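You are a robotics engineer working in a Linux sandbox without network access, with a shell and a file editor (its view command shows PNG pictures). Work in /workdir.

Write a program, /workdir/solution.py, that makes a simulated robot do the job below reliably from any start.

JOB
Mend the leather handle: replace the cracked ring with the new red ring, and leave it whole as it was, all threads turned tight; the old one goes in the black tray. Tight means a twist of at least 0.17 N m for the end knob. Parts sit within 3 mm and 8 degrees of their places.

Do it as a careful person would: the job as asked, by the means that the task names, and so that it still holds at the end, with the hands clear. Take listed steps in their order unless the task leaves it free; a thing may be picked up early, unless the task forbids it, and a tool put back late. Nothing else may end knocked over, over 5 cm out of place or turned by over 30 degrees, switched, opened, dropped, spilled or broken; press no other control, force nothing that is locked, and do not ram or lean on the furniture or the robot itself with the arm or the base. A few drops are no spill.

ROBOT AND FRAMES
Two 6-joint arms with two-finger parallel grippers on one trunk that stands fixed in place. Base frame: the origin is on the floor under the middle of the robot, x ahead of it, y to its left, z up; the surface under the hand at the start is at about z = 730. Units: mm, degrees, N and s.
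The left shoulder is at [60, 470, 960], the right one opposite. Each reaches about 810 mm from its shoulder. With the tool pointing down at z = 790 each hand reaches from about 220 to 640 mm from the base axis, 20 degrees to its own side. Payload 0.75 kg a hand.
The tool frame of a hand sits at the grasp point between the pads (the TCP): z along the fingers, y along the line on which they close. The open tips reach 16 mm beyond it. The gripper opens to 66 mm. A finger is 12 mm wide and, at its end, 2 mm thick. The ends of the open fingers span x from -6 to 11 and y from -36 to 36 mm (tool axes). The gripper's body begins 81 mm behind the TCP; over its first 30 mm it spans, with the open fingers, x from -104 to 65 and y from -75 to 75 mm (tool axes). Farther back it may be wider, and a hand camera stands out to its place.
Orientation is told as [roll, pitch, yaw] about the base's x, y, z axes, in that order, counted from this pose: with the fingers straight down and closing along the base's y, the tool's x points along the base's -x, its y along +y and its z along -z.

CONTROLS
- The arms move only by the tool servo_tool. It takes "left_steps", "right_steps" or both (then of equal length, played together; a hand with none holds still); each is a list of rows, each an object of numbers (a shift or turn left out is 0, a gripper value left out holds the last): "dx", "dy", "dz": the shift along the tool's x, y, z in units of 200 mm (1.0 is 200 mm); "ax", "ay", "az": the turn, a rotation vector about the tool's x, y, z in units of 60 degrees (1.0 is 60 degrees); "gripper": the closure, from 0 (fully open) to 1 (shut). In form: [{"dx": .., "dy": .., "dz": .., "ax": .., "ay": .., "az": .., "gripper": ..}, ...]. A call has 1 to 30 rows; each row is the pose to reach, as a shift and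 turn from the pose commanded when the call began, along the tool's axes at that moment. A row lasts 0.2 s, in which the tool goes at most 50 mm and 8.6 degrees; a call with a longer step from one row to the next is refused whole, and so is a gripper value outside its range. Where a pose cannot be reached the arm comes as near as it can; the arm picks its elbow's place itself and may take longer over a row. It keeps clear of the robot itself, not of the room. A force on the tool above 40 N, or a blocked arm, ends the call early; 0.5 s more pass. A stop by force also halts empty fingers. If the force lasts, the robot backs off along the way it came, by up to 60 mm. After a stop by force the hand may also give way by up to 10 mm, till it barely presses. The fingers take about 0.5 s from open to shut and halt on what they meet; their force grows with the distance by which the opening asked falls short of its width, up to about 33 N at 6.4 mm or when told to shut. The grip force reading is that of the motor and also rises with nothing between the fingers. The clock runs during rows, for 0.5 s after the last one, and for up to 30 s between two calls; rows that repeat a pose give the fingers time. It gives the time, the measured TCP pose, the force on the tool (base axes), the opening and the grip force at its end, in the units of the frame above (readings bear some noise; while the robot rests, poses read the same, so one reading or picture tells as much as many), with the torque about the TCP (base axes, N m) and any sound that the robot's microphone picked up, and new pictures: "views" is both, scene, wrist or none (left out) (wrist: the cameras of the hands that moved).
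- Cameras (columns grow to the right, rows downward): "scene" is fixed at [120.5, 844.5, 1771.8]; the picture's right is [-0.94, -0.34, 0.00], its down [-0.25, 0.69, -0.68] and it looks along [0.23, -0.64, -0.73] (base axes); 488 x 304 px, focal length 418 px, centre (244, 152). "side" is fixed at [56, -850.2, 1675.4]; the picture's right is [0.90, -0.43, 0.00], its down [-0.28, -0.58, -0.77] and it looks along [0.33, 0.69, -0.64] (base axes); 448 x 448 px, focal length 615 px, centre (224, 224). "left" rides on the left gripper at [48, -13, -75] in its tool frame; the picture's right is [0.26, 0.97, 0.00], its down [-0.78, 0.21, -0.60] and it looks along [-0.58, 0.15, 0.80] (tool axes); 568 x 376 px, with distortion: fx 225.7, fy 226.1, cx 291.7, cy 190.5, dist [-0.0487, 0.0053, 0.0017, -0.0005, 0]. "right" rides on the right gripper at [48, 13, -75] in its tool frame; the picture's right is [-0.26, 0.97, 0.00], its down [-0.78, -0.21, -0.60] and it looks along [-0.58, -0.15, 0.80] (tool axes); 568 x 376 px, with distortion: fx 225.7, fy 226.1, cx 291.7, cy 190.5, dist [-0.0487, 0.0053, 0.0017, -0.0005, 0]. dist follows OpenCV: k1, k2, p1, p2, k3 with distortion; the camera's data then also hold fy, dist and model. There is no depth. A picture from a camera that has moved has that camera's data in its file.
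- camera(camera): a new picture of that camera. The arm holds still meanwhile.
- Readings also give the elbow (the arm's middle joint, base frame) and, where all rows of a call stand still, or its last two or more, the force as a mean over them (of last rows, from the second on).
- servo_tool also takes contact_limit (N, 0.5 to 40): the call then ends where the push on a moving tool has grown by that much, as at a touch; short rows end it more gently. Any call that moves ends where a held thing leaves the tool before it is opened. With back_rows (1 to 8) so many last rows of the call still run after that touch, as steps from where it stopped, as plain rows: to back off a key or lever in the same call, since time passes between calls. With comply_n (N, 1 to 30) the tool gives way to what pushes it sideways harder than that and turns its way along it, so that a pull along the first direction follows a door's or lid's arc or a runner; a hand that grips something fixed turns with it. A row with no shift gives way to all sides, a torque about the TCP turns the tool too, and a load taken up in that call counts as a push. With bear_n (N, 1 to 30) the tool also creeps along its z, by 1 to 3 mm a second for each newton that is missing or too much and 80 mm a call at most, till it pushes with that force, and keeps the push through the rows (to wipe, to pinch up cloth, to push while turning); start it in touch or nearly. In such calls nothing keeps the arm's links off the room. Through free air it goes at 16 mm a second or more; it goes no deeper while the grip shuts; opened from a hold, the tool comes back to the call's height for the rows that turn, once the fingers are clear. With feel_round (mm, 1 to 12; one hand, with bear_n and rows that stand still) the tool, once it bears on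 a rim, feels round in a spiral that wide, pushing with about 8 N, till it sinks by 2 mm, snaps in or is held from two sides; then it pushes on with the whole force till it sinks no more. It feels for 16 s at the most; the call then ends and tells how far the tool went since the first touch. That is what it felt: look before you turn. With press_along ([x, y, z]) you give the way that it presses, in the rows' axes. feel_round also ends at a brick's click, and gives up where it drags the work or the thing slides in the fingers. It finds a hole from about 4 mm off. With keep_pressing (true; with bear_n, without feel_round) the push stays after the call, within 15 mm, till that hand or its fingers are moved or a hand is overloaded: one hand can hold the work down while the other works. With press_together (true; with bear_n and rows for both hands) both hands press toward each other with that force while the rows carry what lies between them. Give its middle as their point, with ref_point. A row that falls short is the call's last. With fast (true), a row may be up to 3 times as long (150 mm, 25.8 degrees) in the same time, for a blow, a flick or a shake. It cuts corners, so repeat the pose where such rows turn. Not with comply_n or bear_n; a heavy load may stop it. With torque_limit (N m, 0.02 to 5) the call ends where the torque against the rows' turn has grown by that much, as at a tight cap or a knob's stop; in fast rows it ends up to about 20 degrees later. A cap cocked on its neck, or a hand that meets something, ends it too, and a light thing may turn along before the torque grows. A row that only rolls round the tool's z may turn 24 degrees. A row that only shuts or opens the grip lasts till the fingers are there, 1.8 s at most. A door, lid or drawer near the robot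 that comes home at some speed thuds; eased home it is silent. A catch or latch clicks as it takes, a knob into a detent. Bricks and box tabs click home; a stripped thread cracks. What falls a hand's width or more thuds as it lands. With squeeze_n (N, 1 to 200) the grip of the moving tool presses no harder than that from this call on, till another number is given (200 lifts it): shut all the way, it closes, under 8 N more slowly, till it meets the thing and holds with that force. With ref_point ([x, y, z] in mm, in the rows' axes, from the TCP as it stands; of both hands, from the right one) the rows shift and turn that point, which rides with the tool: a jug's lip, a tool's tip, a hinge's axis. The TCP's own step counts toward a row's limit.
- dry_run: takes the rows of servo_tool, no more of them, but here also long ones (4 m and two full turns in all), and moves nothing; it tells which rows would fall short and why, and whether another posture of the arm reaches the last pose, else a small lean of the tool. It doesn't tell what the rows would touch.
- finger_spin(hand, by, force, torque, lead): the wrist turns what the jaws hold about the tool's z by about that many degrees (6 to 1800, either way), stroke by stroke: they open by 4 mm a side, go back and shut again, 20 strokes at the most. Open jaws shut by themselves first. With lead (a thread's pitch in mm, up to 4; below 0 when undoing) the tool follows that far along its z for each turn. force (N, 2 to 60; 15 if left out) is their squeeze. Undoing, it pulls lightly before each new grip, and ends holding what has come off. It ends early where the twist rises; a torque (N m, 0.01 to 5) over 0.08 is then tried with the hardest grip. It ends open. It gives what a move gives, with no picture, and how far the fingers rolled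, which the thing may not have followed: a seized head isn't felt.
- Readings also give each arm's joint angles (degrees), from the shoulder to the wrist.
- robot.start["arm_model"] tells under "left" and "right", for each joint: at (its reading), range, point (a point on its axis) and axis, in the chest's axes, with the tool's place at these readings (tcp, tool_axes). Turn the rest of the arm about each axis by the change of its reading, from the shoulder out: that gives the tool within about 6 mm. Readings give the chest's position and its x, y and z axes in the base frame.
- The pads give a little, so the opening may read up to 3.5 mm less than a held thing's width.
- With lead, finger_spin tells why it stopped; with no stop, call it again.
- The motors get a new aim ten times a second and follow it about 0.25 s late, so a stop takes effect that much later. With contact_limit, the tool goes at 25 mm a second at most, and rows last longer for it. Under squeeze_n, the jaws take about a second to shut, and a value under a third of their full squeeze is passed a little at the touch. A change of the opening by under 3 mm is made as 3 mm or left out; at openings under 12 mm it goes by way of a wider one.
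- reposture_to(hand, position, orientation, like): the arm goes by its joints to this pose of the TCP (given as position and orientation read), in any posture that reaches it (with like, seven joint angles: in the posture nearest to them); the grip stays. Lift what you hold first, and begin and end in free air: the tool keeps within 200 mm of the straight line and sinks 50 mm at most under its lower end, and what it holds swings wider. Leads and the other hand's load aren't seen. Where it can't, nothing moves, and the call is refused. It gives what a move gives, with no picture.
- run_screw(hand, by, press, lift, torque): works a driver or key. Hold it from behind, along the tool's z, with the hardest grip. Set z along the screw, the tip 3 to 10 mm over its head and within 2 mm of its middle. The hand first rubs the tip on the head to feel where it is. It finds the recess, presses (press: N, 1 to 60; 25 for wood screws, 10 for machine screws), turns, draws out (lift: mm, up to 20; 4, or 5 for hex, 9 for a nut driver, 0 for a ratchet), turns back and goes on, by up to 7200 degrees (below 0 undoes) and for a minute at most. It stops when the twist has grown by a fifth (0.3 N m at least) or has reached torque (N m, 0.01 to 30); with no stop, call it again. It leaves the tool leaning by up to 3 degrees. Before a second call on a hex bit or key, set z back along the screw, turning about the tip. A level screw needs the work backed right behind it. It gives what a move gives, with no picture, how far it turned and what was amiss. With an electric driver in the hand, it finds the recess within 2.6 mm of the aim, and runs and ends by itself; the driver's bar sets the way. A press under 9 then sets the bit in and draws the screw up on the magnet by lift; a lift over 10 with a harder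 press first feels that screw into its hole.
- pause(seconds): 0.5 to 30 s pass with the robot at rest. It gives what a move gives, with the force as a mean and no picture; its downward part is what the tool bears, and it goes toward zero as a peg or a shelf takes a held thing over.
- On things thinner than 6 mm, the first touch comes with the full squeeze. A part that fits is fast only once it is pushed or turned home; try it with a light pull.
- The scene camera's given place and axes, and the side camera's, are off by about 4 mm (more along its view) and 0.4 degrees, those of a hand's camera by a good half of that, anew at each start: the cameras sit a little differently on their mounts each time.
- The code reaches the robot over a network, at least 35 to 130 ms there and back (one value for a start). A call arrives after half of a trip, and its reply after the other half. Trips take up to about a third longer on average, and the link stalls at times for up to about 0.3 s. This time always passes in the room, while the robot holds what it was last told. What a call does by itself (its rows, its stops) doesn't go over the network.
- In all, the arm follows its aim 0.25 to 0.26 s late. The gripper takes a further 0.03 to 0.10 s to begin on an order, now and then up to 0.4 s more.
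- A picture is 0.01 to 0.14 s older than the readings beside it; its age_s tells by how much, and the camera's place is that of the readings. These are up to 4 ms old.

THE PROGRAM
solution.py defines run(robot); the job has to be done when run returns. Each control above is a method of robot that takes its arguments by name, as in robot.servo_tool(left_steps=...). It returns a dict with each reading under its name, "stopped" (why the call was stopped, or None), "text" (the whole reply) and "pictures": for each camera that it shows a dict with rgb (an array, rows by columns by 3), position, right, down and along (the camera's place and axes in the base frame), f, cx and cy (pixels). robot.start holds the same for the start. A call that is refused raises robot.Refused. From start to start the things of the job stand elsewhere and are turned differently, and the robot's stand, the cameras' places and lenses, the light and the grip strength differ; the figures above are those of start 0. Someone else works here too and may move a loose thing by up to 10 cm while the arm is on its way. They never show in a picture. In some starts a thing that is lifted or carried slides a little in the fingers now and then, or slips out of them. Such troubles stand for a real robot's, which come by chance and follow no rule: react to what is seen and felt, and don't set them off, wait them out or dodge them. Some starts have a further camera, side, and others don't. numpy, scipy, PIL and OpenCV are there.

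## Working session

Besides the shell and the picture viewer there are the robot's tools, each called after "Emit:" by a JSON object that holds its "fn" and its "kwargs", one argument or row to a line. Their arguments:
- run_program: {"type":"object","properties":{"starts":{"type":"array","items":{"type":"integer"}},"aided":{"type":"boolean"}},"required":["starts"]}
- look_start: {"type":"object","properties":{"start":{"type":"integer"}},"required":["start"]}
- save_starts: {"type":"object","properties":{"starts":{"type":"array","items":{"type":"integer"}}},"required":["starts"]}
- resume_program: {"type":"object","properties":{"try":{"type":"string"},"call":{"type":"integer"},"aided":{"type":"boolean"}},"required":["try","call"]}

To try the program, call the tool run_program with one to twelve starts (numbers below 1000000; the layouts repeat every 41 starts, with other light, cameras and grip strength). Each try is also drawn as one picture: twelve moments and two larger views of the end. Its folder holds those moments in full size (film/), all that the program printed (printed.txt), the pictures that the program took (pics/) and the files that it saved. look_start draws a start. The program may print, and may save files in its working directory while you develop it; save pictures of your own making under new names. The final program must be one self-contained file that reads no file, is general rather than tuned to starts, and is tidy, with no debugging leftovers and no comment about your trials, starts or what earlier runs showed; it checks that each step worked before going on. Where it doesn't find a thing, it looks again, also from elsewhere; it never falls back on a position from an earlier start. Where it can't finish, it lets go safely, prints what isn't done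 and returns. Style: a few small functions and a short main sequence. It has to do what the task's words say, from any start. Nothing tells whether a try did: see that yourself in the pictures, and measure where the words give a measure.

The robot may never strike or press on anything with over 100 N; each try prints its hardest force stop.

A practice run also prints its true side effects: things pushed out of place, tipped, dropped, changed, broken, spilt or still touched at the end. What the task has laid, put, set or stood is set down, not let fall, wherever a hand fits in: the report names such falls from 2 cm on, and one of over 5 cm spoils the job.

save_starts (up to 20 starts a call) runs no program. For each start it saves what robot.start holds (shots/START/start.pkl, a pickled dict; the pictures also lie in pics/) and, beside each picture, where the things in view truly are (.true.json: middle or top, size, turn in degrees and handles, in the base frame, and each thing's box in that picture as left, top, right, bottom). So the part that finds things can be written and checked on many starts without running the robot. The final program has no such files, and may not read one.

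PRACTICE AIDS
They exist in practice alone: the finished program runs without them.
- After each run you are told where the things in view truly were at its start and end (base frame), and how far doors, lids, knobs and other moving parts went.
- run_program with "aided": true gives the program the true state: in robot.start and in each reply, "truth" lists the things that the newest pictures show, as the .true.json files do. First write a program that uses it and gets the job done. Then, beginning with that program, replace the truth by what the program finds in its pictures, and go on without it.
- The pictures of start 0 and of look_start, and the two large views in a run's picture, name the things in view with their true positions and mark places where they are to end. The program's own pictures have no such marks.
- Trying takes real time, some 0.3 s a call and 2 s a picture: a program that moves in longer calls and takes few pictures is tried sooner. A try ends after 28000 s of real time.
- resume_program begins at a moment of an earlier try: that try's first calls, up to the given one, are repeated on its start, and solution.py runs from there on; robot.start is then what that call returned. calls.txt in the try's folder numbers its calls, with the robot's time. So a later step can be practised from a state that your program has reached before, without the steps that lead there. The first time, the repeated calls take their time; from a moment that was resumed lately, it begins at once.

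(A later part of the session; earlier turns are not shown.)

```bash
cd /workdir && cat p2.py
```

```text
# ---------------------------------------------------------------- shapes
# A shape is a cloud of points that stands for its convex hull. A model lists (shape, shapes that may hide it).

def lathe(profile, centre=(0, 0), count=36):
    a = np.arange(count) * 2 * np.pi / count
    return np.vstack([np.c_[centre[0] + r * np.cos(a), centre[1] + r * np.sin(a), [z] * count] for r, z in profile])


def box(xs, ys, zs):
    return np.array([[x, y, z] for x in xs for y in ys for z in zs], float)


def disc(radius, height, bevel, centre=(0, 0), count=36):
    return lathe([(radius - bevel, 0), (radius, bevel), (radius, height - bevel), (radius - bevel, height)], centre, count)


def slab(length, width, height, rounding):
    corners = box((-1, 1), (-1, 1), [0]) * (length / 2 - rounding, width / 2 - rounding, 0)
    return np.vstack([disc(rounding, height, 1.2, corner, 12) for corner in corners])


def fingers(width, low, high, bulge=0.0):
    return [np.vstack([box((-5.3 - 0.205 * z, 4.5 + 0.346 * z), side * (width / 2 + np.array([0.092 * z, 2.1 + 0.414 * z + bulge])), [z])
                       for z in (low, high)]) for side in (-1, 1)]


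ROD_TOP = 191.0
BASE, TRAY = slab(130, 100, 15.6, 2), slab(120, 100, 14, 10)
DOME = lathe([(11.8, 1), (11.8, 11)] + [(10.9 * np.cos(a), 11 + 11 * np.sin(a)) for a in np.linspace(0.1, 1.5, 8)])
EYE = lathe([(6.55 + 2 * np.cos(a), 4 + 2 * np.sin(a)) for a in np.linspace(-1.5, 1.5, 7)], (23.9, 0))
EYEHOLE = lathe([(4.6, 4)], (23.9, 0))
NECK = box((9, 18), (-4, 4), (2, 6))
STEM = lathe([(15, 40), (15, 170), (12.5, 181)])
SCREW = box((-24, 24), (40, 54), (20, 36))
CROWN = np.vstack([DOME[DOME[:, 2] > 11] + 180 * UP, lathe([(11.3, 172.3), (11.3, 190)])])
HANDLE = [CROWN, NECK + 172 * UP, EYE + 172 * UP, STEM]
HEAD = 2 * [(CROWN, HANDLE[1:3]), (EYE + 172 * UP, HANDLE[:2])] + [(EYEHOLE + 172 * UP, HANDLE[:2])]
FOOT = [(BASE, HANDLE + [SCREW])]


# ---------------------------------------------------------------- sight

CELL = 2.0
GRID = np.stack(np.meshgrid(np.arange(180, 800, CELL), np.arange(-520, 820, CELL), [TABLE], indexing="ij"), -1)[:, :, 0]


class View:
    """A picture of a hand camera."""

    def __init__(self, arm, shot):
        self.arm, self.joints, self.width = arm, arm.joints, arm.width
        self.lens = np.array([[shot["f"], 0, shot["cx"]], [0, shot["fy"], shot["cy"]], [0, 0, 1]])
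        self.rgb = cv2.GaussianBlur(cv2.undistort(np.float32(shot["rgb"]), self.lens, np.array(shot["dist"])), (0, 0), 0.6)
        tone = cv2.GaussianBlur(np.log(self.rgb + 40), (0, 0), 0.7)
        slope = (cv2.Sobel(tone, -1, 1, 0) + 1j * cv2.Sobel(tone, -1, 0, 1)) / 8
        self.grain = (slope ** 2).sum(2) / ((np.abs(slope) ** 2).sum(2) + 0.03 ** 2)
        self.hide(fingers(self.width, 0, 40) + fingers(self.width, 35, 70, 12))

    def hide(self, shapes):
        """Ignore the picture's border and what these shapes of the hand cover."""
        self.blind = np.pad(self.mask(shapes, self.hand)[4:-4, 4:-4], 4, constant_values=True)

    @property
    def hand(self):
        return self.arm.forward(self.joints + self.arm.offset)

    @property
    def camera(self):
        return self.hand @ self.arm.mount

    def project(self, points, pose=np.eye(4)):
        rays = apply(inv(self.camera) @ pose, points) @ self.lens.T
        return np.clip(rays[..., :2] / np.maximum(rays[..., 2:], 1), -2000, 2000)

    def mask(self, shapes, pose):
        mask = np.zeros(self.rgb.shape[:2], np.uint8)
        for shape in shapes:
            cv2.fillConvexPoly(mask, cv2.convexHull(np.int32(self.project(shape, pose).round())), 1)
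        return cv2.dilate(mask, np.ones((5, 5))) > 0

    def sample(self, image, pixels):
        return cv2.remap(np.float32(image), np.float32(pixels), None, cv2.INTER_LINEAR, borderMode=cv2.BORDER_REPLICATE)

    def tones(self, points):
        """Log colours at a grid of points, NaN where they are not seen."""
        pixels = self.project(points)
        return np.where(self.sample(self.blind, pixels)[..., None] > 0, np.nan, np.log(self.sample(self.rgb, pixels) + 8))

    def chart(self, points=GRID + 9 * UP):
        """Log colours relative to the bare table; by default of the whole table, as from above."""
        around = self.hand[:3, 3] * (1, 1, 0) + lathe([(r, TABLE) for r in range(30, 200, 10)])
        return self.tones(points) - np.nanpercentile(self.tones(around[None])[0], 75, axis=0)

    def tint(self, points):
        return np.median(np.nan_to_num(self.chart(points[None])[0]), axis=0)

    def outline(self, model, pose):
        """Points of the model that lie on its outline, and the outline's normals in the picture."""
        points, normals = [], []
        for shape, covers in model:
            pixels = self.project(shape, pose)
            a = cv2.convexHull(np.float32(pixels), returnPoints=False)[:, 0]
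            b = np.roll(a, -1)
            sides = pixels[b] - pixels[a]
            run = np.r_[0, np.cumsum(norm(sides, axis=1))]
            share, side = np.modf(np.interp(np.arange(0, max(run[-1] - 1, 1), 2.0), run, np.arange(len(run))))
            side, share = side.astype(int), share[:, None]
            spots = shape[a[side]] * (1 - share) + shape[b[side]] * share
            free = self.sample(self.mask(covers, pose), self.project(spots[None], pose))[0] == 0
            points.append(spots[free])
            normals.append((sides[side] / np.diff(run)[side, None] @ [[0, -1], [1, 0]])[free])
        return np.vstack(points), np.vstack(normals)

    def match(self, model, pose, span=0):
        """Slide the model's outline by up to span pixels; give how well it fits (up to 1) and the pose moved there."""
        points, normals = self.outline(model, pose)
        pixels, size = np.int32(self.project(points, pose).round()), 2 * span + 1
        grain, clear = np.pad(self.grain * ~self.blind, span), np.pad(~self.blind, span)
        total, count = np.zeros((2, size, size))
        for (u, v), (nu, nv) in zip(pixels, normals):
            if 0 <= u < self.blind.shape[1] and 0 <= v < self.blind.shape[0]:
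                total += (grain[v:v + size, u:u + size] * complex(nu, -nv) ** 2).real
                count += clear[v:v + size, u:u + size]
        _, score, _, best = cv2.minMaxLoc(total / np.maximum(count, 0.6 * len(points) + 1))
        middle, camera = apply(pose, model[0][0].mean(0)), self.camera
        ray = camera[:3, :3] @ inv(self.lens) @ [*(self.project(middle) + best - span), 1]
        return score, frame(camera[:3, 3] + ray * (middle[2] - camera[2, 3]) / ray[2] - middle) @ pose

    def edges(self, model, pose, reach):
        """Outline points, their weighted normals and the strongest edge within reach pixels of each."""
        points, normals = self.outline(model, pose)
        spots, offsets = self.project(points, pose), np.arange(-reach - 2, reach + 2.01, 0.5)
        lines, along = spots[:, None] + normals[:, None] * offsets[:, None], normals[:, None] @ [[0, 1], [-1, 0]]
        profile = sum(self.sample(self.rgb, lines + k * along) for k in (-1, 0, 1))
        contrast = norm(gaussian_filter1d(profile, 1.5, axis=1, order=1), axis=2)
        best = np.argmax(contrast[:, 3:-3], 1) + 3
        low, peak, high = (contrast[np.arange(len(best)), best + k] for k in (-1, 0, 1))
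        shift = offsets[best] + 0.5 * np.clip(0.5 * (low - high) / np.minimum(low - 2 * peak + high, -1e-9), -1, 1)
        usable = (self.sample(self.blind, spots[None])[0] == 0) & (peak >= np.maximum(low, high))
        weight = usable * np.clip(peak / (np.percentile(peak, 60) + 1e-6), 0, 1)
        return points, normals * weight[:, None], spots + normals * shift[:, None]

    def fit(self, model, pose, about, spread, reaches=(3, 2, 1.5), start=None):
        """Refine a pose on the edges. spread: how far it may plausibly shift and turn in the frame `about`."""
        def moved(x):
            return about @ frame(x[:3], turn(x[3:])) @ inv(about) @ pose

        def misfit(x):
            return np.r_[((self.project(points, moved(x)) - found) * normals).sum(1), 0.6 * x / spread]

        first = inv(about) @ (pose if start is None else start) @ inv(pose) @ about
        x = np.r_[first[:3, 3], angles(first)]
        for reach in reaches:
            points, normals, found = self.edges(model, moved(x), reach)
            for _ in range(3):
                miss = misfit(x)
                slope = np.array([misfit(x + 0.01 * e) - miss for e in np.eye(6)]) / 0.01
                trust = np.r_[1 / (1 + (4 * miss[:-6] / reach) ** 2), np.ones(6)]
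                x = x - np.linalg.solve(slope * trust @ slope.T, slope * trust @ miss)
        return moved(x)

    def track(self, models, pose, about, spread, span):
        """Fit a rigid thing whose pieces are first sought one by one; give the score of the worst piece and the pose."""
        def moved(x):
            return about @ frame(x[:3], turn(x[3:])) @ inv(about) @ pose

        marks = np.array([model[0][0].mean(0) for model in models])
        pixels = [self.project(mark, self.match(model, pose, span)[1]) for mark, model in zip(marks, models)]
        x = least_squares(lambda x: np.r_[(self.project(marks, moved(x)) - pixels).ravel(), 2 * x / spread], np.zeros(6)).x
        found = self.fit(sum(models, []), pose, about, spread, (5, 4, 3, 2, 1.5), moved(x))
        return min(self.match(model, found)[0] for model in models), found

    def best(self, model, poses, span):
        return max((self.match(model, pose, span) for pose in poses), key=lambda found: found[0])


def peaks(field, inner, outer, least):
    """Places where a chart stands out from its surroundings by at least that much, the strongest first."""
    def mean(radius):
        size = (int(2 * radius / CELL) | 1,) * 2
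        return cv2.blur(np.nan_to_num(field), size) / np.maximum(cv2.blur(np.float32(np.isfinite(field)), size), 0.5)

    contrast, found = mean(inner) - mean(outer), []
    while contrast.max() > least and len(found) < 12:
        place = GRID[np.unravel_index(contrast.argmax(), contrast.shape)]
        found.append((contrast.max(), place))
        contrast[norm(GRID - place, axis=2) < outer] = 0
    return found


def calibrate_mount(view):
    """Find where the camera sits on the hand from the fingertips in its picture."""
    hand, roots = view.hand, fingers(view.width, 35, 70, 12)
    view.hide([])
    tips = [[(tip, roots)] for tip in fingers(view.width, 0, 40)]
    score, seen = view.track(tips, hand, hand, np.array([6, 6, 6, 0.01, 0.01, 0.01]), 22)
    if score > 0.5:
        view.arm.mount = inv(seen) @ view.camera
    return score > 0.5


def calibrate_joints(arm, sights, vice):
    """Find the joint offsets under which all sights show the same upright handle; give the vice's pose and the misfit."""
    def placed(x):
        return vice @ posed((x[6], x[7], 0), x[8])

    def bearings(pose):
        marks = apply(pose, np.vstack([box((-50, 50), (-40, 40), [15])] + 3 * [190 * UP]))
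        return np.c_[100 * marks, [7500] * len(marks)] / norm(marks, axis=1)[:, None]

    def misfit(x):
        arm.offset = x[:6]
        misses = [bearings(inv(view.camera) @ placed(x)) - bearings(seen) for view, seen in sights]
        return np.r_[x / (0.7, 0.7, 0.7, 2.5, 2.5, 2.5, 50, 50, 15), np.ravel(misses)]

    x = least_squares(misfit, np.zeros(9) + 0.01, diff_step=1e-2).x
    return placed(x), np.abs(misfit(x)).max()


def sight_handle(view, guess, span=60):
    """How well the picture shows the whole handle near the guess, and the vice's pose in it."""
    score, pose = view.track([FOOT, HEAD], guess, raised(guess, 190), np.array([16, 16, 16, 6, 6, 6]), span)
    brass = [view.tint(apply(pose, spots)) @ (0.5, 0.5, -1) for spots in (lathe([(7, 191)]), lathe([(6.5, 176)], (23.9, 0)))]
    return score * (min(brass) > 0.15), pose


class Part:
    """A piece of the handle. Its frame sits in the middle of its underside; the pads take it at the height `hold`."""

    def __init__(self, name, seat, hue, radius=12.5, height=14.0, bevel=1.2, hold=7.0):
        self.name, self.seat, self.hue, self.radius, self.height, self.hold = name, seat, hue, radius, height, hold
        self.pose = self.held = None  # where it lies loose, and how it sits in the hand
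        self.body = DOME if name == "knob" else disc(radius, height, bevel)
        self.model = [(self.body, [NECK] if name == "lug" else [])]
        if name != "knob":
            self.model += 2 * [(lathe([(3.5, height)]), [])]
        if name == "lug":
            self.model += [(EYE, [self.body, NECK]), (EYEHOLE, [])]
        if name == "ferrule":
            self.model += [(lathe([(radius - bevel, height)]), [])]

    def middle(self, pose):
        return apply(pose, self.height / 2 * UP)

    def resting(self, place, yaw=0.0, lean=0.0):
        """Its pose with its middle over the place and its lowest point at that height."""
        pose = posed(0, yaw, lean)
        return frame(place - np.r_[self.middle(pose)[:2], apply(pose, self.body)[:, 2].min()]) @ pose

    def shows(self, view, pose):
        """Whether outline and colour in the picture agree with the part at that pose."""
        hue = -np.diff(view.tint(self.middle(pose) + lathe([(7, 2)])))
        note(self.name, 'shows', round(view.match(self.model, pose)[0], 2), np.round(hue.tolist(), 2).tolist(), pose[:3, 3], int(tilt(pose)))  # DEV
        return view.match(self.model, pose)[0] > 0.35 and norm(hue - self.hue) < 0.2 + 0.45 * norm(self.hue)

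    def grip(self, pose, yaw, lean):
        """The hand's pose that takes the part at that pose."""
        return posed(apply(pose, self.hold * UP) + 0.04 * abs(lean) * UP, yaw, lean) @ frame(-3 * UP)

    def grips(self, pose, bearing, lean):
        """All ways to take the part, the handiest first."""
        if tilt(pose) > 20:
            way = heading(pose[:3, 2])
            return [self.grip(pose, way + 90 - 90 * side, -side * lean) for lean in (30, 15, 0, -15, -30) for side in (1, -1)]
        yaws = bearing + np.array(sorted(range(-120, 121, 10), key=abs))
        if self.name == "lug":
            yaws = [yaw for turned in (0, 180) for yaw in yaws if abs(wrap(yaw + turned - heading(pose[:3, 0]))) < 27]
        return [self.grip(pose, yaw, lean) for lean in (lean, 12, 22, 0, 35, -22) for yaw in yaws]

    def carried(self, place, yaw):
        """The hand's pose that holds the part as upright as it can, resting at the place."""
        hand = posed(0, yaw, np.clip(np.degrees(np.arctan2(self.held[0, 2], self.held[2, 2])), -30, 35))
        pose = hand @ self.held
        return frame(place - np.r_[pose[:2, 3], apply(pose, self.body)[:, 2].min()]) @ hand
```

```bash
cd /workdir && cat p3.py
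```

```text
# ---------------------------------------------------------------- the bench: what lies where

OPEN, SHUT = 42, 12
STRETCH = 25  # the lean of a hand that has far to reach
TURNS = np.array([0, 30, -30, 60, -60, 90, -90])
POSTS = {"left": (480, 190), "right": (-430, -130)}  # where each hand overlooks the table; it rests at the first
HAND = np.array([[(-11, -31, -2), (12, 31, 18)], [(-19, -46, 18), (25, 46, 50)],
                 [(-28, -78, 50), (38, 78, 80)], [(-88, -88, 75), (120, 88, 400)]])  # boxes, with a margin


def post(y):
    return posed((260, y, TABLE + 380), 0, 10)


def clearance(pose, obstacles):
    local = apply(inv(pose), obstacles)[:, None]
    return np.maximum(HAND[:, 0] - local, local - HAND[:, 1]).max(2).min()


def inside(pose, place, length, width):
    return pose is not None and np.all(np.abs(apply(inv(pose), place)[:2]) < (length / 2, width / 2))


class Bench:
    def __init__(self, robot):
        self.left, self.right = Arm(robot, "left"), Arm(robot, "right")
        brass, cream = (0.26, 0.85), (0.04, 0.08)
        self.knob = Part("knob", 180, brass, 11.8, 22)
        self.lug = Part("lug", 172, brass, 11.3, 8, 0.6, hold=5)
        self.stack = [self.lug, Part("ferrule", 162, (0.02, 0.04), 13.3, 10, 1.9, hold=5), Part("brown ring", 148, (0.3, 0.12)),
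                      Part("upper cream ring", 134, cream), Part("green ring", 120, (-0.2, 0.12)), Part("lower cream ring", 106, cream)]
        self.cracked = Part("cracked ring", 92, (0.25, 0.03), hold=9.5)
        self.red = Part("red ring", 92, (0.87, -0.05), hold=9.5)
        self.parts = [self.knob, *self.stack, self.cracked, self.red]
        self.overviews, self.vice, self.spares, self.bin = [], None, None, None
        self.lean = self.swing = self.facing = self.undone = 0

    def use(self, arm):
        """Send the other arm out of the way."""
        other = self.right if arm is self.left else self.left
        rest = post(POSTS[other.side][0])
        if steps(other.pose, rest, 50, 15) > 1:
            other.travel(rest, 12, width=66)
        return arm

    def rod(self, height):
        return self.vice[:3, 3] + height * UP

    def survey(self):
        """Look the table over, calibrate both arms on the handle, and find the trays and the red ring."""
        self.overviews = []
        for arm in (self.left, self.right):
            for y in POSTS[arm.side]:
                self.use(arm).travel(post(y), 12, width=66)
                if not calibrate_mount(arm.look()):
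                    raise Trouble(f"the {arm.side} camera does not show the fingertips")
                self.overviews.append(arm.look())
            if arm is self.left:
                self.find_vice()
                self.calibrate(arm, [(30, 245, 0), (10, 218, 50), (0, 218, 0), (10, 218, -50), (55, 215, 0), (55, 165, 0)])
            else:
                self.calibrate(arm, [(150, 280, 0), (110, 245, 0), (130, 215, 0)])
        self.plan_strokes()
        reds = [found for view in self.overviews[:2] for found in peaks(view.chart() @ (1, -1, 0), 10, 30, 0.15)]
        reds = [(strength, place) for strength, place in reds if 100 < norm(place - self.rod(0)) < 500]
        if reds:
            self.red.pose = frame(max(reds, key=lambda found: found[0])[1] + 4 * UP)
            self.spares = self.sight_tray(self.overviews[:2], self.red.pose[:3, 3] - 4 * UP)
        self.bin = self.sight_bin(self.overviews[2:])
        note('survey', self.vice[:3, 3], heading(self.vice[:3, 0]), [p if p is None else (p[:3, 3], int(heading(p[:3, 0]))) for p in (self.red.pose, self.spares, self.bin)], self.lean, self.swing)  # DEV

    def face_handle(self, arm, back, height, turned=0):
        """Look at the handle from that far short of it, leaning no more than the reach needs."""
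        yaw = arm.bearing(self.rod(0))
        for extra in range(0, 300, 30):
            place = apply(posed(self.rod(height), yaw), -(back + extra) * AHEAD)
            for pose in (posed(place, yaw + turned, lean) for lean in range(back // 60 * 12, 31, 6)):
                if arm.reaches(pose) and arm.reaches(aloft(pose)):
                    arm.travel(pose, width=66)
                    return arm.look()
        raise Trouble("the handle is out of reach")

    def find_vice(self):
        greens = [place for view in self.overviews for _, place in peaks(view.chart() @ (-1, 1, 0), 45, 100, 0.07)]
        for place in sorted(greens, key=lambda place: norm(place[:2] - (400, 150)))[:5]:
            self.vice = frame(place)
            view = self.face_handle(self.left, 40, 290)
            _, pose = view.best(FOOT, [posed(place, yaw) for yaw in range(0, 180, 4)], 45)
            score, pose = max((sight_handle(view, pose @ posed(0, yaw), 25) for yaw in (0, 180)), key=lambda found: found[0])
            note('vice', place, round(score, 2), pose[:3, 3])  # DEV
            if score > 0.45:
                self.vice, _ = calibrate_joints(self.left, [(view, inv(view.camera) @ pose)], posed(place, heading(pose[:3, 0])))
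                return
        raise Trouble("the handle in its vice was not found")

    def calibrate(self, arm, stands):
        sights, misfit = [], 0
        for stand in stands:
            view = self.face_handle(arm, *stand)
            score, pose = sight_handle(view, view.match(FOOT, self.vice, 40)[1], 20)
            note('sight', arm.side, round(score, 2), apply(pose, 190 * UP) - self.rod(190), angles(pose @ inv(self.vice)))  # DEV
            if score > 0.4:
                sights.append((view, inv(view.camera) @ pose))
                vice, misfit = calibrate_joints(arm, sights, self.vice)
                if arm is self.left:
                    self.vice = vice
                arm.shift((self.vice - vice)[:3, 3])
        note('offsets', arm.offset, round(misfit, 1), [(apply(v.camera @ s, 190 * UP) - self.rod(190)).round(1).tolist() for v, s in sights])  # DEV
        if len(sights) < len(stands) - 2 or misfit > 6:
            raise Trouble("the handle is not seen clearly")

    def plan_strokes(self):
        """Choose the least lean at which the left hand can work on the handle, and its swing to either side."""
        self.facing = self.left.bearing(self.rod(0))
        for self.lean, self.swing in ((0, 110), (8, 90), (14, 70), (20, 62), (25, 50)):
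            places = [(self.rod(222), self.swing), (apply(posed(self.rod(222), self.facing), 22 * AHEAD), 0)]
            if all(self.left.reaches(posed(place, self.facing + side * yaw, self.lean)) for place, yaw in places for side in (-1, 1)):
                return
        raise Trouble("the handle is out of reach")

    def sight_tray(self, views, place):
        score, pose = max((view.best([(TRAY, [])], [posed(place, yaw) for yaw in range(0, 180, 5)], 30) for view in views), key=lambda found: found[0])
        note('tray', round(score, 2), pose[:3, 3])  # DEV
        return pose if score > 0.3 else None

    def sight_bin(self, views):
        """The black tray's pose, if these pictures show it."""
        for view in views:
            if view.arm.load:
                view.blind |= view.mask([view.arm.load.body * 1.3], view.hand @ view.arm.load.held)
        darks = [(strength, place, view) for view in views for strength, place in peaks(-view.chart().mean(2), 40, 100, 0.3)
                 if norm(place - self.rod(0)) > 110 and place[0] > 240]
        for _, place, view in sorted(darks, key=lambda found: -found[0])[:3]:
            pose = self.sight_tray([view], place)
            if pose is not None and view.match([(TRAY, [])], pose)[0] > 0.6:
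                return pose
        return None

    def floor(self, place):
        """The height of whatever a part at that place lies on."""
        trays = any(inside(tray, place, 115, 95) for tray in (self.spares, self.bin))
        return TABLE + (15.6 if inside(self.vice, place, 130, 100) else 4 if trays else 0)

    def obstacles(self, part):
        """Points on everything that the hand has to keep clear of while it deals with the part."""
        plate, x, y = box(np.linspace(-1, 1, 13), np.linspace(-1, 1, 11), [1]), *self.vice[:2, 3]
        points = [apply(self.vice, shape) for shape in (
            plate * (65, 50, 16), plate[::3] * (25, 25, 46), plate[::3] * (24, 14, 36) + 40 * LEFT,
            lathe([(14, z) for z in range(50, 201, 15)], count=8), EYE[::24] + 172 * UP)]
        points += [apply(tray, plate[np.abs(plate[:, :2]).max(1) == 1] * (58, 48, 14)) for tray in (self.spares, self.bin) if tray is not None]
        points += [apply(other.pose, shape[::7]) for other in self.parts if other is not part and other.pose is not None for shape, _ in other.model]
        points += [box([x + 140 + 0.35 * z], y + np.arange(-330, 291, 20), [TABLE + z]) for z in range(10, 270, 40)]  # room for the leaflet
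        return np.vstack(points + [box([195], range(-500, 800, 25), [TABLE + 103])])  # the robot's own stand

    def best_grip(self, arm, part, pose, least=-14):
        """The clearest grip in reach on the part at that pose, or None."""
        obstacles = self.obstacles(part)
        grips = part.grips(pose, arm.bearing(pose[:3, 3]), self.lean * (arm is self.left))
        for room, grip in sorted(((min(clearance(grip, obstacles), 0), grip) for grip in grips), key=lambda found: -found[0]):
            if room >= least and arm.reaches(grip) and arm.reaches(aloft(grip)):
                return grip
        return None

    def sight_part(self, arm, part, guess, fallen, span=30):
        """Look at a loose part from close by; its pose, or None if it is not there."""
        view = arm.look()
        score, pose = view.match(part.model, guess, span)
        if fallen or score < 0.35 or norm((pose - guess)[:3, 3]) > 12:
            found = []
            for height in {self.floor(place) for place in part.middle(guess) + lathe([(12, 0)], count=8)}:
                place = np.r_[part.middle(guess)[:2], height]
                flat = [part.resting(place, yaw) for yaw in range(0, 360, 8 if part is self.lug else 360)]
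                tipped = [part.resting(place, yaw, 90) for yaw in range(0, 360, 12)]
                for poses, odds in ((flat, 0.1 if part.name in ("ferrule", "lug") else 0.02), (tipped, 0)):
                    score, pose = view.best(part.model, poses, span)
                    found.append((score + odds, pose))
            pose = max(found, key=lambda found: found[0])[1]
        doubt = 1.5 if arm is self.left and not fallen else 6
        pose = view.fit(part.model, pose, frame(part.middle(pose)), np.array([6, 6, doubt, 0.3, 0.3, 10]))
        return pose if part.shows(view, pose) else None

    def approach(self, arm, part, guess, fallen=False):
        """Hover over where the part should lie, with that arm if it can, and note its pose. Give the arm, or None."""
        for arm in (arm, self.right if arm is self.left else self.left):
            grip = self.best_grip(arm, part, guess)
            if grip is not None:
                self.use(arm).travel(raised(grip, 45 if fallen else 32), width=OPEN)
                part.pose = self.sight_part(arm, part, guess, fallen, 45)
                return None if part.pose is None else arm
        return None

    def search(self, part):
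        """Find a part that has gone astray by what has changed on the table since the survey."""
        part.pose = None
        known = [part.middle(other.pose) for other in self.parts if other.pose is not None]
        if self.lug.pose is not None:
            known.append(apply(self.lug.pose, EYE.mean(0)))
        for views in (self.overviews[1::-1], self.overviews[2:]):
            leads = []
            for before in views:
                self.use(before.arm).travel(before.hand, 1.5, width=66)
                view = before.arm.look()
                view.blind |= view.mask(HANDLE, self.vice)
                chart = view.chart()
                change = chart - before.chart()
                field = chart @ (1, -1, 0) if part is self.red else np.abs(change.mean(2)) + norm(np.diff(change), axis=2)
                leads += [(strength, place) for strength, place in peaks(field, 10, 26, 0.04)
                          if norm(place[:2] - view.hand[:2, 3]) < 450 and all(norm((place - spot)[:2]) > 22 for spot in known)]
            tried = []
            note('leads', part.name, [(round(float(s), 2), p[:2].tolist()) for s, p in sorted(leads, key=lambda found: -found[0])[:6]])  # DEV
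            for _, place in sorted(leads, key=lambda found: -found[0]):
                if len(tried) < 4 and all(norm(place - spot) > 20 for spot in tried):
                    tried.append(place)
                    if self.approach(self.left, part, frame([*place[:2], self.floor(place)]), fallen=True):
                        if all(norm(part.middle(part.pose) - spot) > 15 for spot in known):
                            return
                        part.pose = None
        raise Trouble(f"the {part.name} was not found")


# ---------------------------------------------------------------- handling loose parts

def clasp(arm, part, pose):
    """Shut the fingers on a part at that pose; tell whether they have it."""
    arm.grip(SHUT)
    if arm.width > 2 * part.radius + 1.5:
        arm.grip(SHUT)
    note('clasp', part.name, arm.width, (inv(arm.pose) @ pose)[:3, 3])  # DEV
    if not -5 < arm.width - 2 * part.radius < 3:
        return False
    part.pose, part.held, arm.load = None, inv(arm.pose) @ pose, part
    part.held[1, 3] -= part.middle(part.held)[1]
    return True


def inspect(view, part):
    """Measure how the part sits in the fingers."""
    hand = view.hand
    expected, about = hand @ part.held, hand @ frame(3 * UP)
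    start = view.match(part.model, expected, 18)[1]
    pose = view.fit(part.model, expected, about, np.array([6, 2, 5, 0.5, 10, 15]), (4, 3, 2, 1.5), start)
    note('inspect', part.name, part.held[:3, 3], (inv(hand) @ pose)[:3, 3], angles(inv(expected) @ pose), round(view.match(part.model, pose)[0], 2))  # DEV
    if abs((part.middle(pose) - part.middle(expected))[2]) < 3 and tilt(inv(expected) @ pose) < 8:
        pose = view.fit(part.model, expected, about, np.array([6, 2, 0.4, 0.1, 0.1, 15]), start=start)
    if view.match(part.model, pose)[0] > 0.3:
        part.held = inv(hand) @ pose


def set_down(bench, arm, part, place, yaw):
    """Lower the held part until it rests at the place, let go, and see where it lies."""
    arm.travel(part.carried(place + 14 * UP, yaw))
    if not arm.press(22) and not arm.press(12):
        raise Trouble(f"the {part.name} met nothing to rest on")
    pose = arm.pose @ part.held
    note('down', part.name, pose[:3, 3] - place, arm.push)  # DEV
    arm.grip(OPEN)
    arm.settle(raised(arm.pose, 32), 4)
    part.pose = bench.sight_part(arm, part, pose, tilt(pose) > 15)
    if part.pose is None:
        raise Trouble(f"the {part.name} is not where it was set down")


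def free_spot(bench, arm, part, taker):
    """A bare place near the handle, and a yaw, where the arm can set the part down and the taker can pick it up."""
    obstacles, (x, y, _) = bench.obstacles(part), bench.rod(0)
    places = box(np.arange(max(285, x - 190), x + 90, 15), np.arange(y - 300, y + 560, 15), [TABLE])
    for place in sorted(places, key=lambda place: norm(place - bench.rod(0) - (0, 200 if taker is bench.left else 0, 0))):
        if norm((obstacles - place)[:, :2], axis=1).min() < 44 or bench.floor(place) > TABLE:
            continue
        for yaw in arm.bearing(place) + TURNS:
            pose = part.carried(place, yaw)
            if clearance(pose, obstacles) > 5 and arm.reaches(pose) and arm.reaches(aloft(pose)):
                standing = posed(place, heading((pose @ part.held)[:3, 0]))
                grip = bench.best_grip(taker, part, standing, 0)
                if grip is not None and (taker is bench.right or rod_yaw(bench, part, inv(grip) @ standing) is not None):
                    return place, yaw
                if part is not bench.lug:
                    break
    raise Trouble(f"there is no room to set the {part.name} down")


def bin_spot(bench, arm, part):
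    """Carry the part over the black tray; give the middle of its floor, and a yaw for setting the part down."""
    for height in (170, 90):
        if bench.bin is None:
            views = []
            for y in POSTS[arm.side]:
                arm.travel(post(y), 12)
                views.append(arm.look())
            bench.bin = bench.sight_bin(views)
        if bench.bin is None:
            break
        place, obstacles = bench.bin[:3, 3] + 4 * UP, bench.obstacles(part)
        poses = [part.carried(place, yaw) for yaw in arm.bearing(place) + TURNS]
        pose = max(poses, key=lambda pose: (arm.reaches(pose) and arm.reaches(aloft(pose)), min(clearance(pose, obstacles), 0)))
        arm.travel(pose @ frame((-15, 0, height)))
        bench.bin = bench.sight_bin([arm.look()])
    if bench.bin is None:
        raise Trouble("the black tray was not found")
    return bench.bin[:3, 3] + 4 * UP, heading(pose[:3, 0])


def park(bench, arm, part):
    """Put the held part aside; the cracked ring goes into the black tray, or else within the right hand's reach."""
    taker = bench.right if part is bench.cracked else bench.left
    spot = bin_spot(bench, arm, part) if arm is taker is bench.right else free_spot(bench, arm, part, taker)
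    set_down(bench, arm, part, *spot)


def pick_up(bench, arm, part):
    """Pick a loose part up, with that arm if it can; give the arm that holds it."""
    helper = part.pose is not None and bench.approach(arm, part, part.pose)
    if not helper:
        bench.search(part)
        helper = bench.approach(arm, part, part.pose)
    for _ in range(3):
        grip = bench.best_grip(helper, part, part.pose) if helper and part.pose is not None else None
        if grip is None:
            raise Trouble(f"the {part.name} cannot be taken where it lies")
        if steps(helper.pose, grip, 2, 25) < 1:
            break
        if steps(aloft(helper.pose), aloft(grip), 8, 15) > 1:
            helper.travel(raised(grip, 25))
        helper.settle(grip, 1.2)
        part.pose = bench.sight_part(helper, part, part.pose, False, 12)
    if part.pose is None or not clasp(helper, part, part.pose):
        raise Trouble(f"the fingers missed the {part.name}")
    return helper


def fetch(bench, arm, part):
    """End with the part upright in that arm's hand, setting it down in between as often as that takes."""
    for _ in range(4):
        helper = pick_up(bench, arm, part)
        if helper is arm and (arm is bench.right or rod_yaw(bench, part, part.held) is not None):
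            return
        park(bench, helper, part)
    raise Trouble(f"the {part.name} could not be taken upright")


# ---------------------------------------------------------------- working on the rod

def rod_yaw(bench, part, held):
    """The hand's yaw for putting a part that is held like this on the rod; None if that grip will not do."""
    lean = np.degrees(np.arctan2(held[0, 2], held[2, 2]))
    yaw = bench.facing
    if part is bench.lug:
        yaw = heading(bench.vice[:3, 0]) - heading((posed(0, 0, lean) @ held)[:3, 0])
    return yaw if -8 < lean < 30 and bench.left.reaches(posed(bench.rod(210), yaw, lean + 1)) else None


def lug_yaw(bench):
    """Which way the lug's eye points while the lug is on the rod."""
    view, eye = bench.face_handle(bench.left, 10, 222), bench.lug.model[-2:]
    score, pose = view.best(eye, [posed(bench.rod(172), yaw) for yaw in range(0, 360, 5)], 3)
    note('lug yaw', round(score, 2), wrap(heading(apply(pose, EYE.mean(0)) - bench.rod(0)) - heading(bench.vice[:3, 0])))  # DEV
    return heading(apply(pose, EYE.mean(0)) - bench.rod(0)) if score > 0.4 else None


def grip_on_rod(bench, arm, part, turned=0.0, rise=0.0):
    """Grip the part at its place on the rod; tell whether it is there."""
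    pose, yaw = frame(bench.rod(part.seat + rise)), bench.use(arm).bearing(bench.rod(0)) + turned
    if part is bench.lug:
        eye = lug_yaw(bench)
        if eye is None:
            return False
        across = wrap(2 * (eye - yaw)) / 2
        pose, yaw = pose @ posed(0, eye), yaw + across - np.clip(across, -22, 22)
    grip = part.grip(pose, yaw, STRETCH if part is bench.cracked else bench.lean)
    if steps(aloft(arm.pose), aloft(grip), 5, 10) > 1:
        arm.travel(aloft(grip), width=OPEN)
    arm.settle(grip, 1.2, width=OPEN)
    if clasp(arm, part, pose):
        return True
    arm.grip(OPEN)
    return False


def lift_off(bench, arm, part):
    arm.move(aloft(arm.pose), 14, free=False)
    park(bench, arm, part)


def sight_rod(bench, view, bare):
    """Where the rod's tip is; bare is the height from which the rod is uncovered."""
    rod = [(lathe([(3, bare), (3, ROD_TOP - 1), (2.2, ROD_TOP)]), [lathe([(3, bare)])])]
    score, start = view.match(rod, bench.vice, 7)
    pose = view.fit(rod, bench.vice, frame(bench.rod(ROD_TOP)), np.array([1, 1, 0.05, 0.3, 0.3, 0.05]), (2, 1.5), start)
    note('rod', round(score, 2), round(view.match(FOOT, bench.vice, 2)[0], 2), apply(pose, ROD_TOP * UP) - bench.rod(ROD_TOP))  # DEV
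    return apply(pose if score > 0.4 else bench.vice, ROD_TOP * UP)


def thread(bench, part):
    """Bring the held part's bore over the rod's tip and ease it on."""
    arm = bench.left
    for shift in (0, 1.2, -1.2):
        yaw = rod_yaw(bench, part, part.held)
        if yaw is not None:
            arm.travel(part.carried(apply(posed(bench.rod(ROD_TOP + 10), yaw), 20 * AHEAD), yaw), 2.5)
            view = arm.look()
            inspect(view, part)
            yaw = rod_yaw(bench, part, part.held)
        if yaw is None:
            raise Trouble(f"the {part.name} has shifted in the fingers")
        tip = apply(posed(sight_rod(bench, view, part.seat), yaw), shift * AHEAD)
        arm.settle(part.carried(tip + 4 * UP, yaw), 0.6)
        arm.look()  # DEV
        arm.press(14)
        note('thread', part.name, (arm.pose @ part.held)[:3, 3] - tip, arm.push)  # DEV
        if (arm.pose @ part.held)[2, 3] > tip[2] - 3:
            arm.feel(3)
            note('felt', part.name, (arm.pose @ part.held)[:3, 3] - tip, arm.push, extra(arm.reply))  # DEV
        if (arm.pose @ part.held)[2, 3] < tip[2] - 3:
            return
        arm.move(raised(arm.pose, 12), 6)
    raise Trouble(f"the {part.name} does not go onto the rod")


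def seat(bench, part, rise=0.0):
    """Slide the held part down the rod until it rests, and let go."""
    arm, height = bench.left, TABLE + part.seat + rise
    if (arm.pose @ part.held)[2, 3] > height + 5:
        arm.move(part.carried(bench.rod(part.seat + rise + 3), heading(arm.pose[:3, 0])), 12, free=False)
    arm.press(9)
    gap = (arm.pose @ part.held)[2, 3] - height
    note('seat', part.name, round(gap, 1), arm.push)  # DEV
    if gap > 6:
        raise Trouble(f"the {part.name} sticks above its place")
    arm.grip(OPEN)


def stroke(bench, way, pace, **options):
    """Take the knob at one end of the swing and turn it toward the other; way is 1 to undo and -1 to do up."""
    arm, knob = bench.left, bench.knob
    first, last = bench.facing - way * bench.swing, bench.facing + way * bench.swing
    rise = np.clip(bench.undone / 360, 0, THREAD)
    if norm(arm.pose[:2, 3] - bench.vice[:2, 3]) < 8:
        arm.move(knob.grip(frame(bench.rod(knob.seat + rise + 4)), first, bench.lean), swing=22, width=OPEN)
    if not grip_on_rod(bench, arm, knob, -way * bench.swing, rise):
        return False
    lead = way * bench.swing / 180 - (way < 0)
    arm.move(raised(knob.grip(arm.pose @ knob.held, last, bench.lean), lead), swing=pace, free=False, **options)
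    bench.undone += wrap(heading(arm.pose[:3, 0]) - bench.facing) + way * bench.swing
    note('stroke', int(bench.undone), arm.reply['left_ft_torque'][2], arm.reply['left_contact_force'], arm.stopped)  # DEV
    return True


def comes_off(arm):
    """Pull lightly at the held knob; tell whether it follows."""
    for _ in range(2):
        before = arm.pose
        arm.move(raised(before, 6), 6, free=False)
        note('pull', round((arm.pose - before)[2, 3], 1), arm.push)  # DEV
        if (arm.pose - before)[2, 3] < 3:
            return False
    return True


def twist(arm):
    return arm.reply[arm.side + "_ft_torque"][2]


def tighten(bench, idle):
    """Turn the held knob on in small steps; tell whether its twist has risen well above the idle one."""
    arm, knob, last = bench.left, bench.knob, idle
    for _ in range(12):
        if (twist(arm) + last) / 2 > idle + TIGHT:
            return True
        last, yaw = twist(arm), heading(arm.pose[:3, 0]) - 5
        if wrap(yaw - bench.facing) < -bench.swing - 10:
            break
        arm.move(posed(arm.pose[:3, 3], yaw, bench.lean), free=False)
        bench.undone -= 5
        note('tighten', int(bench.undone), twist(arm), idle)  # DEV
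    return False


# ---------------------------------------------------------------- the steps of the job

THREAD = 6.0  # length of the knob's thread, of 1 mm pitch
TIGHT = 0.24  # N m


def unscrew(bench, knob):
    while bench.undone < 360 * (THREAD + 4):
        if not stroke(bench, 1, 16):
            return bench.search(knob)
        if bench.undone > 360 * (THREAD - 2) and comes_off(bench.left):
            return lift_off(bench, bench.left, knob)
        bench.left.grip(OPEN)
    raise Trouble("the knob does not come off")


def take_off(bench, part):
    if part.pose is not None:
        return
    arm = bench.left
    if part is bench.cracked and bench.right.reaches(posed(bench.rod(224), bench.right.bearing(bench.rod(0)), STRETCH)):
        arm = bench.right
    if grip_on_rod(bench, arm, part):
        lift_off(bench, arm, part)
    else:
        bench.search(part)


def discard(bench, part):
    arm = bench.right
    if part.pose is None or not inside(bench.bin, part.middle(part.pose), 100, 80):
        fetch(bench, arm, part)
        park(bench, arm, part)
    bench.use(arm).travel(arm.pose @ frame((-25, 0, 70)), 12, width=66)
    bench.bin = bench.sight_bin([arm.look()])
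    if not inside(bench.bin, part.middle(part.pose), 100, 80):
        raise Trouble("the cracked ring is not in the black tray")


def put_on(bench, part):
    rise = THREAD * (part is bench.knob)
    if part.pose is None and grip_on_rod(bench, bench.left, part, rise=rise):
        bench.left.move(raised(bench.left.pose, 3), free=False)
    else:
        fetch(bench, bench.left, part)
        thread(bench, part)
    seat(bench, part, rise)


def align(bench, lug):
    arm = bench.left
    for _ in range(5):
        eye = lug_yaw(bench)
        if eye is None:
            raise Trouble("the lug's eye is not seen")
        error = wrap(heading(bench.vice[:3, 0]) - eye)
        if abs(error) < 4:
            return
        if grip_on_rod(bench, arm, lug):
            yaw = np.clip(wrap(heading(arm.pose[:3, 0]) - bench.facing) + error, -bench.swing, bench.swing)
            arm.move(posed(arm.pose[:3, 3], bench.facing + yaw, bench.lean), free=False)
            arm.grip(OPEN)
    raise Trouble("the lug does not point the way it did")


def screw_on(bench, knob):
    arm, twists = bench.left, []
    put_on(bench, knob)
    bench.undone = 360 * THREAD
    while bench.undone > -360 * 3:
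        near = bench.undone < 360 + 2 * bench.swing
        if not (stroke(bench, -1, 8, torque_limit=0.15) if near else stroke(bench, -1, 16)):
            raise Trouble("the knob has left the rod")
        if not near:
            twists.append(twist(arm))
            if len(twists) == 4 and comes_off(arm):
                raise Trouble("the knob has not caught its thread")
        elif (arm.stopped or twist(arm) > np.median(twists) + 0.1) and tighten(bench, np.median(twists)):
            return arm.grip(OPEN)
        arm.grip(OPEN)
    raise Trouble("the knob does not get tight")


def let_go(bench):
    """Set down whatever is held, and open the hands."""
    for arm in (bench.left, bench.right):
        if arm.load:
            arm.move(aloft(arm.pose), 14, free=False)
            inspect(arm.look(), arm.load)
            park(bench, arm, arm.load)
        if arm.width < OPEN - 4:
            arm.grip(OPEN)


def attempt(bench, step, *parts):
    """Do a step, starting it afresh after any trouble."""
    for tries_left in range(5, -1, -1):
        try:
            let_go(bench)
            note('STEP', step.__name__, [p.name for p in parts], bench.left.reply['time'])  # DEV
            return step(bench, *parts)
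        except Trouble as trouble:
            say('trouble', step.__name__, [p.name for p in parts], trouble); note('TROUBLE', trouble)  # DEV
            if not tries_left:
                raise


def run(robot):
    bench = Bench(robot)
    plan = [(Bench.survey,), (unscrew, bench.knob)]
    plan += [(take_off, part) for part in [*bench.stack, bench.cracked]]
    plan += [(discard, bench.cracked)]
    plan += [(put_on, part) for part in [bench.red, *bench.stack[::-1]]]
    plan += [(align, bench.lug), (screw_on, bench.knob)]
    try:
        while plan:
            attempt(bench, *plan[0])
            plan.pop(0)
    except (Trouble, robot.Refused) as trouble:
        print(f"Stopped, as {trouble}. Not done:", len(plan))
    bench.use(bench.left)
    bench.use(bench.right)
```

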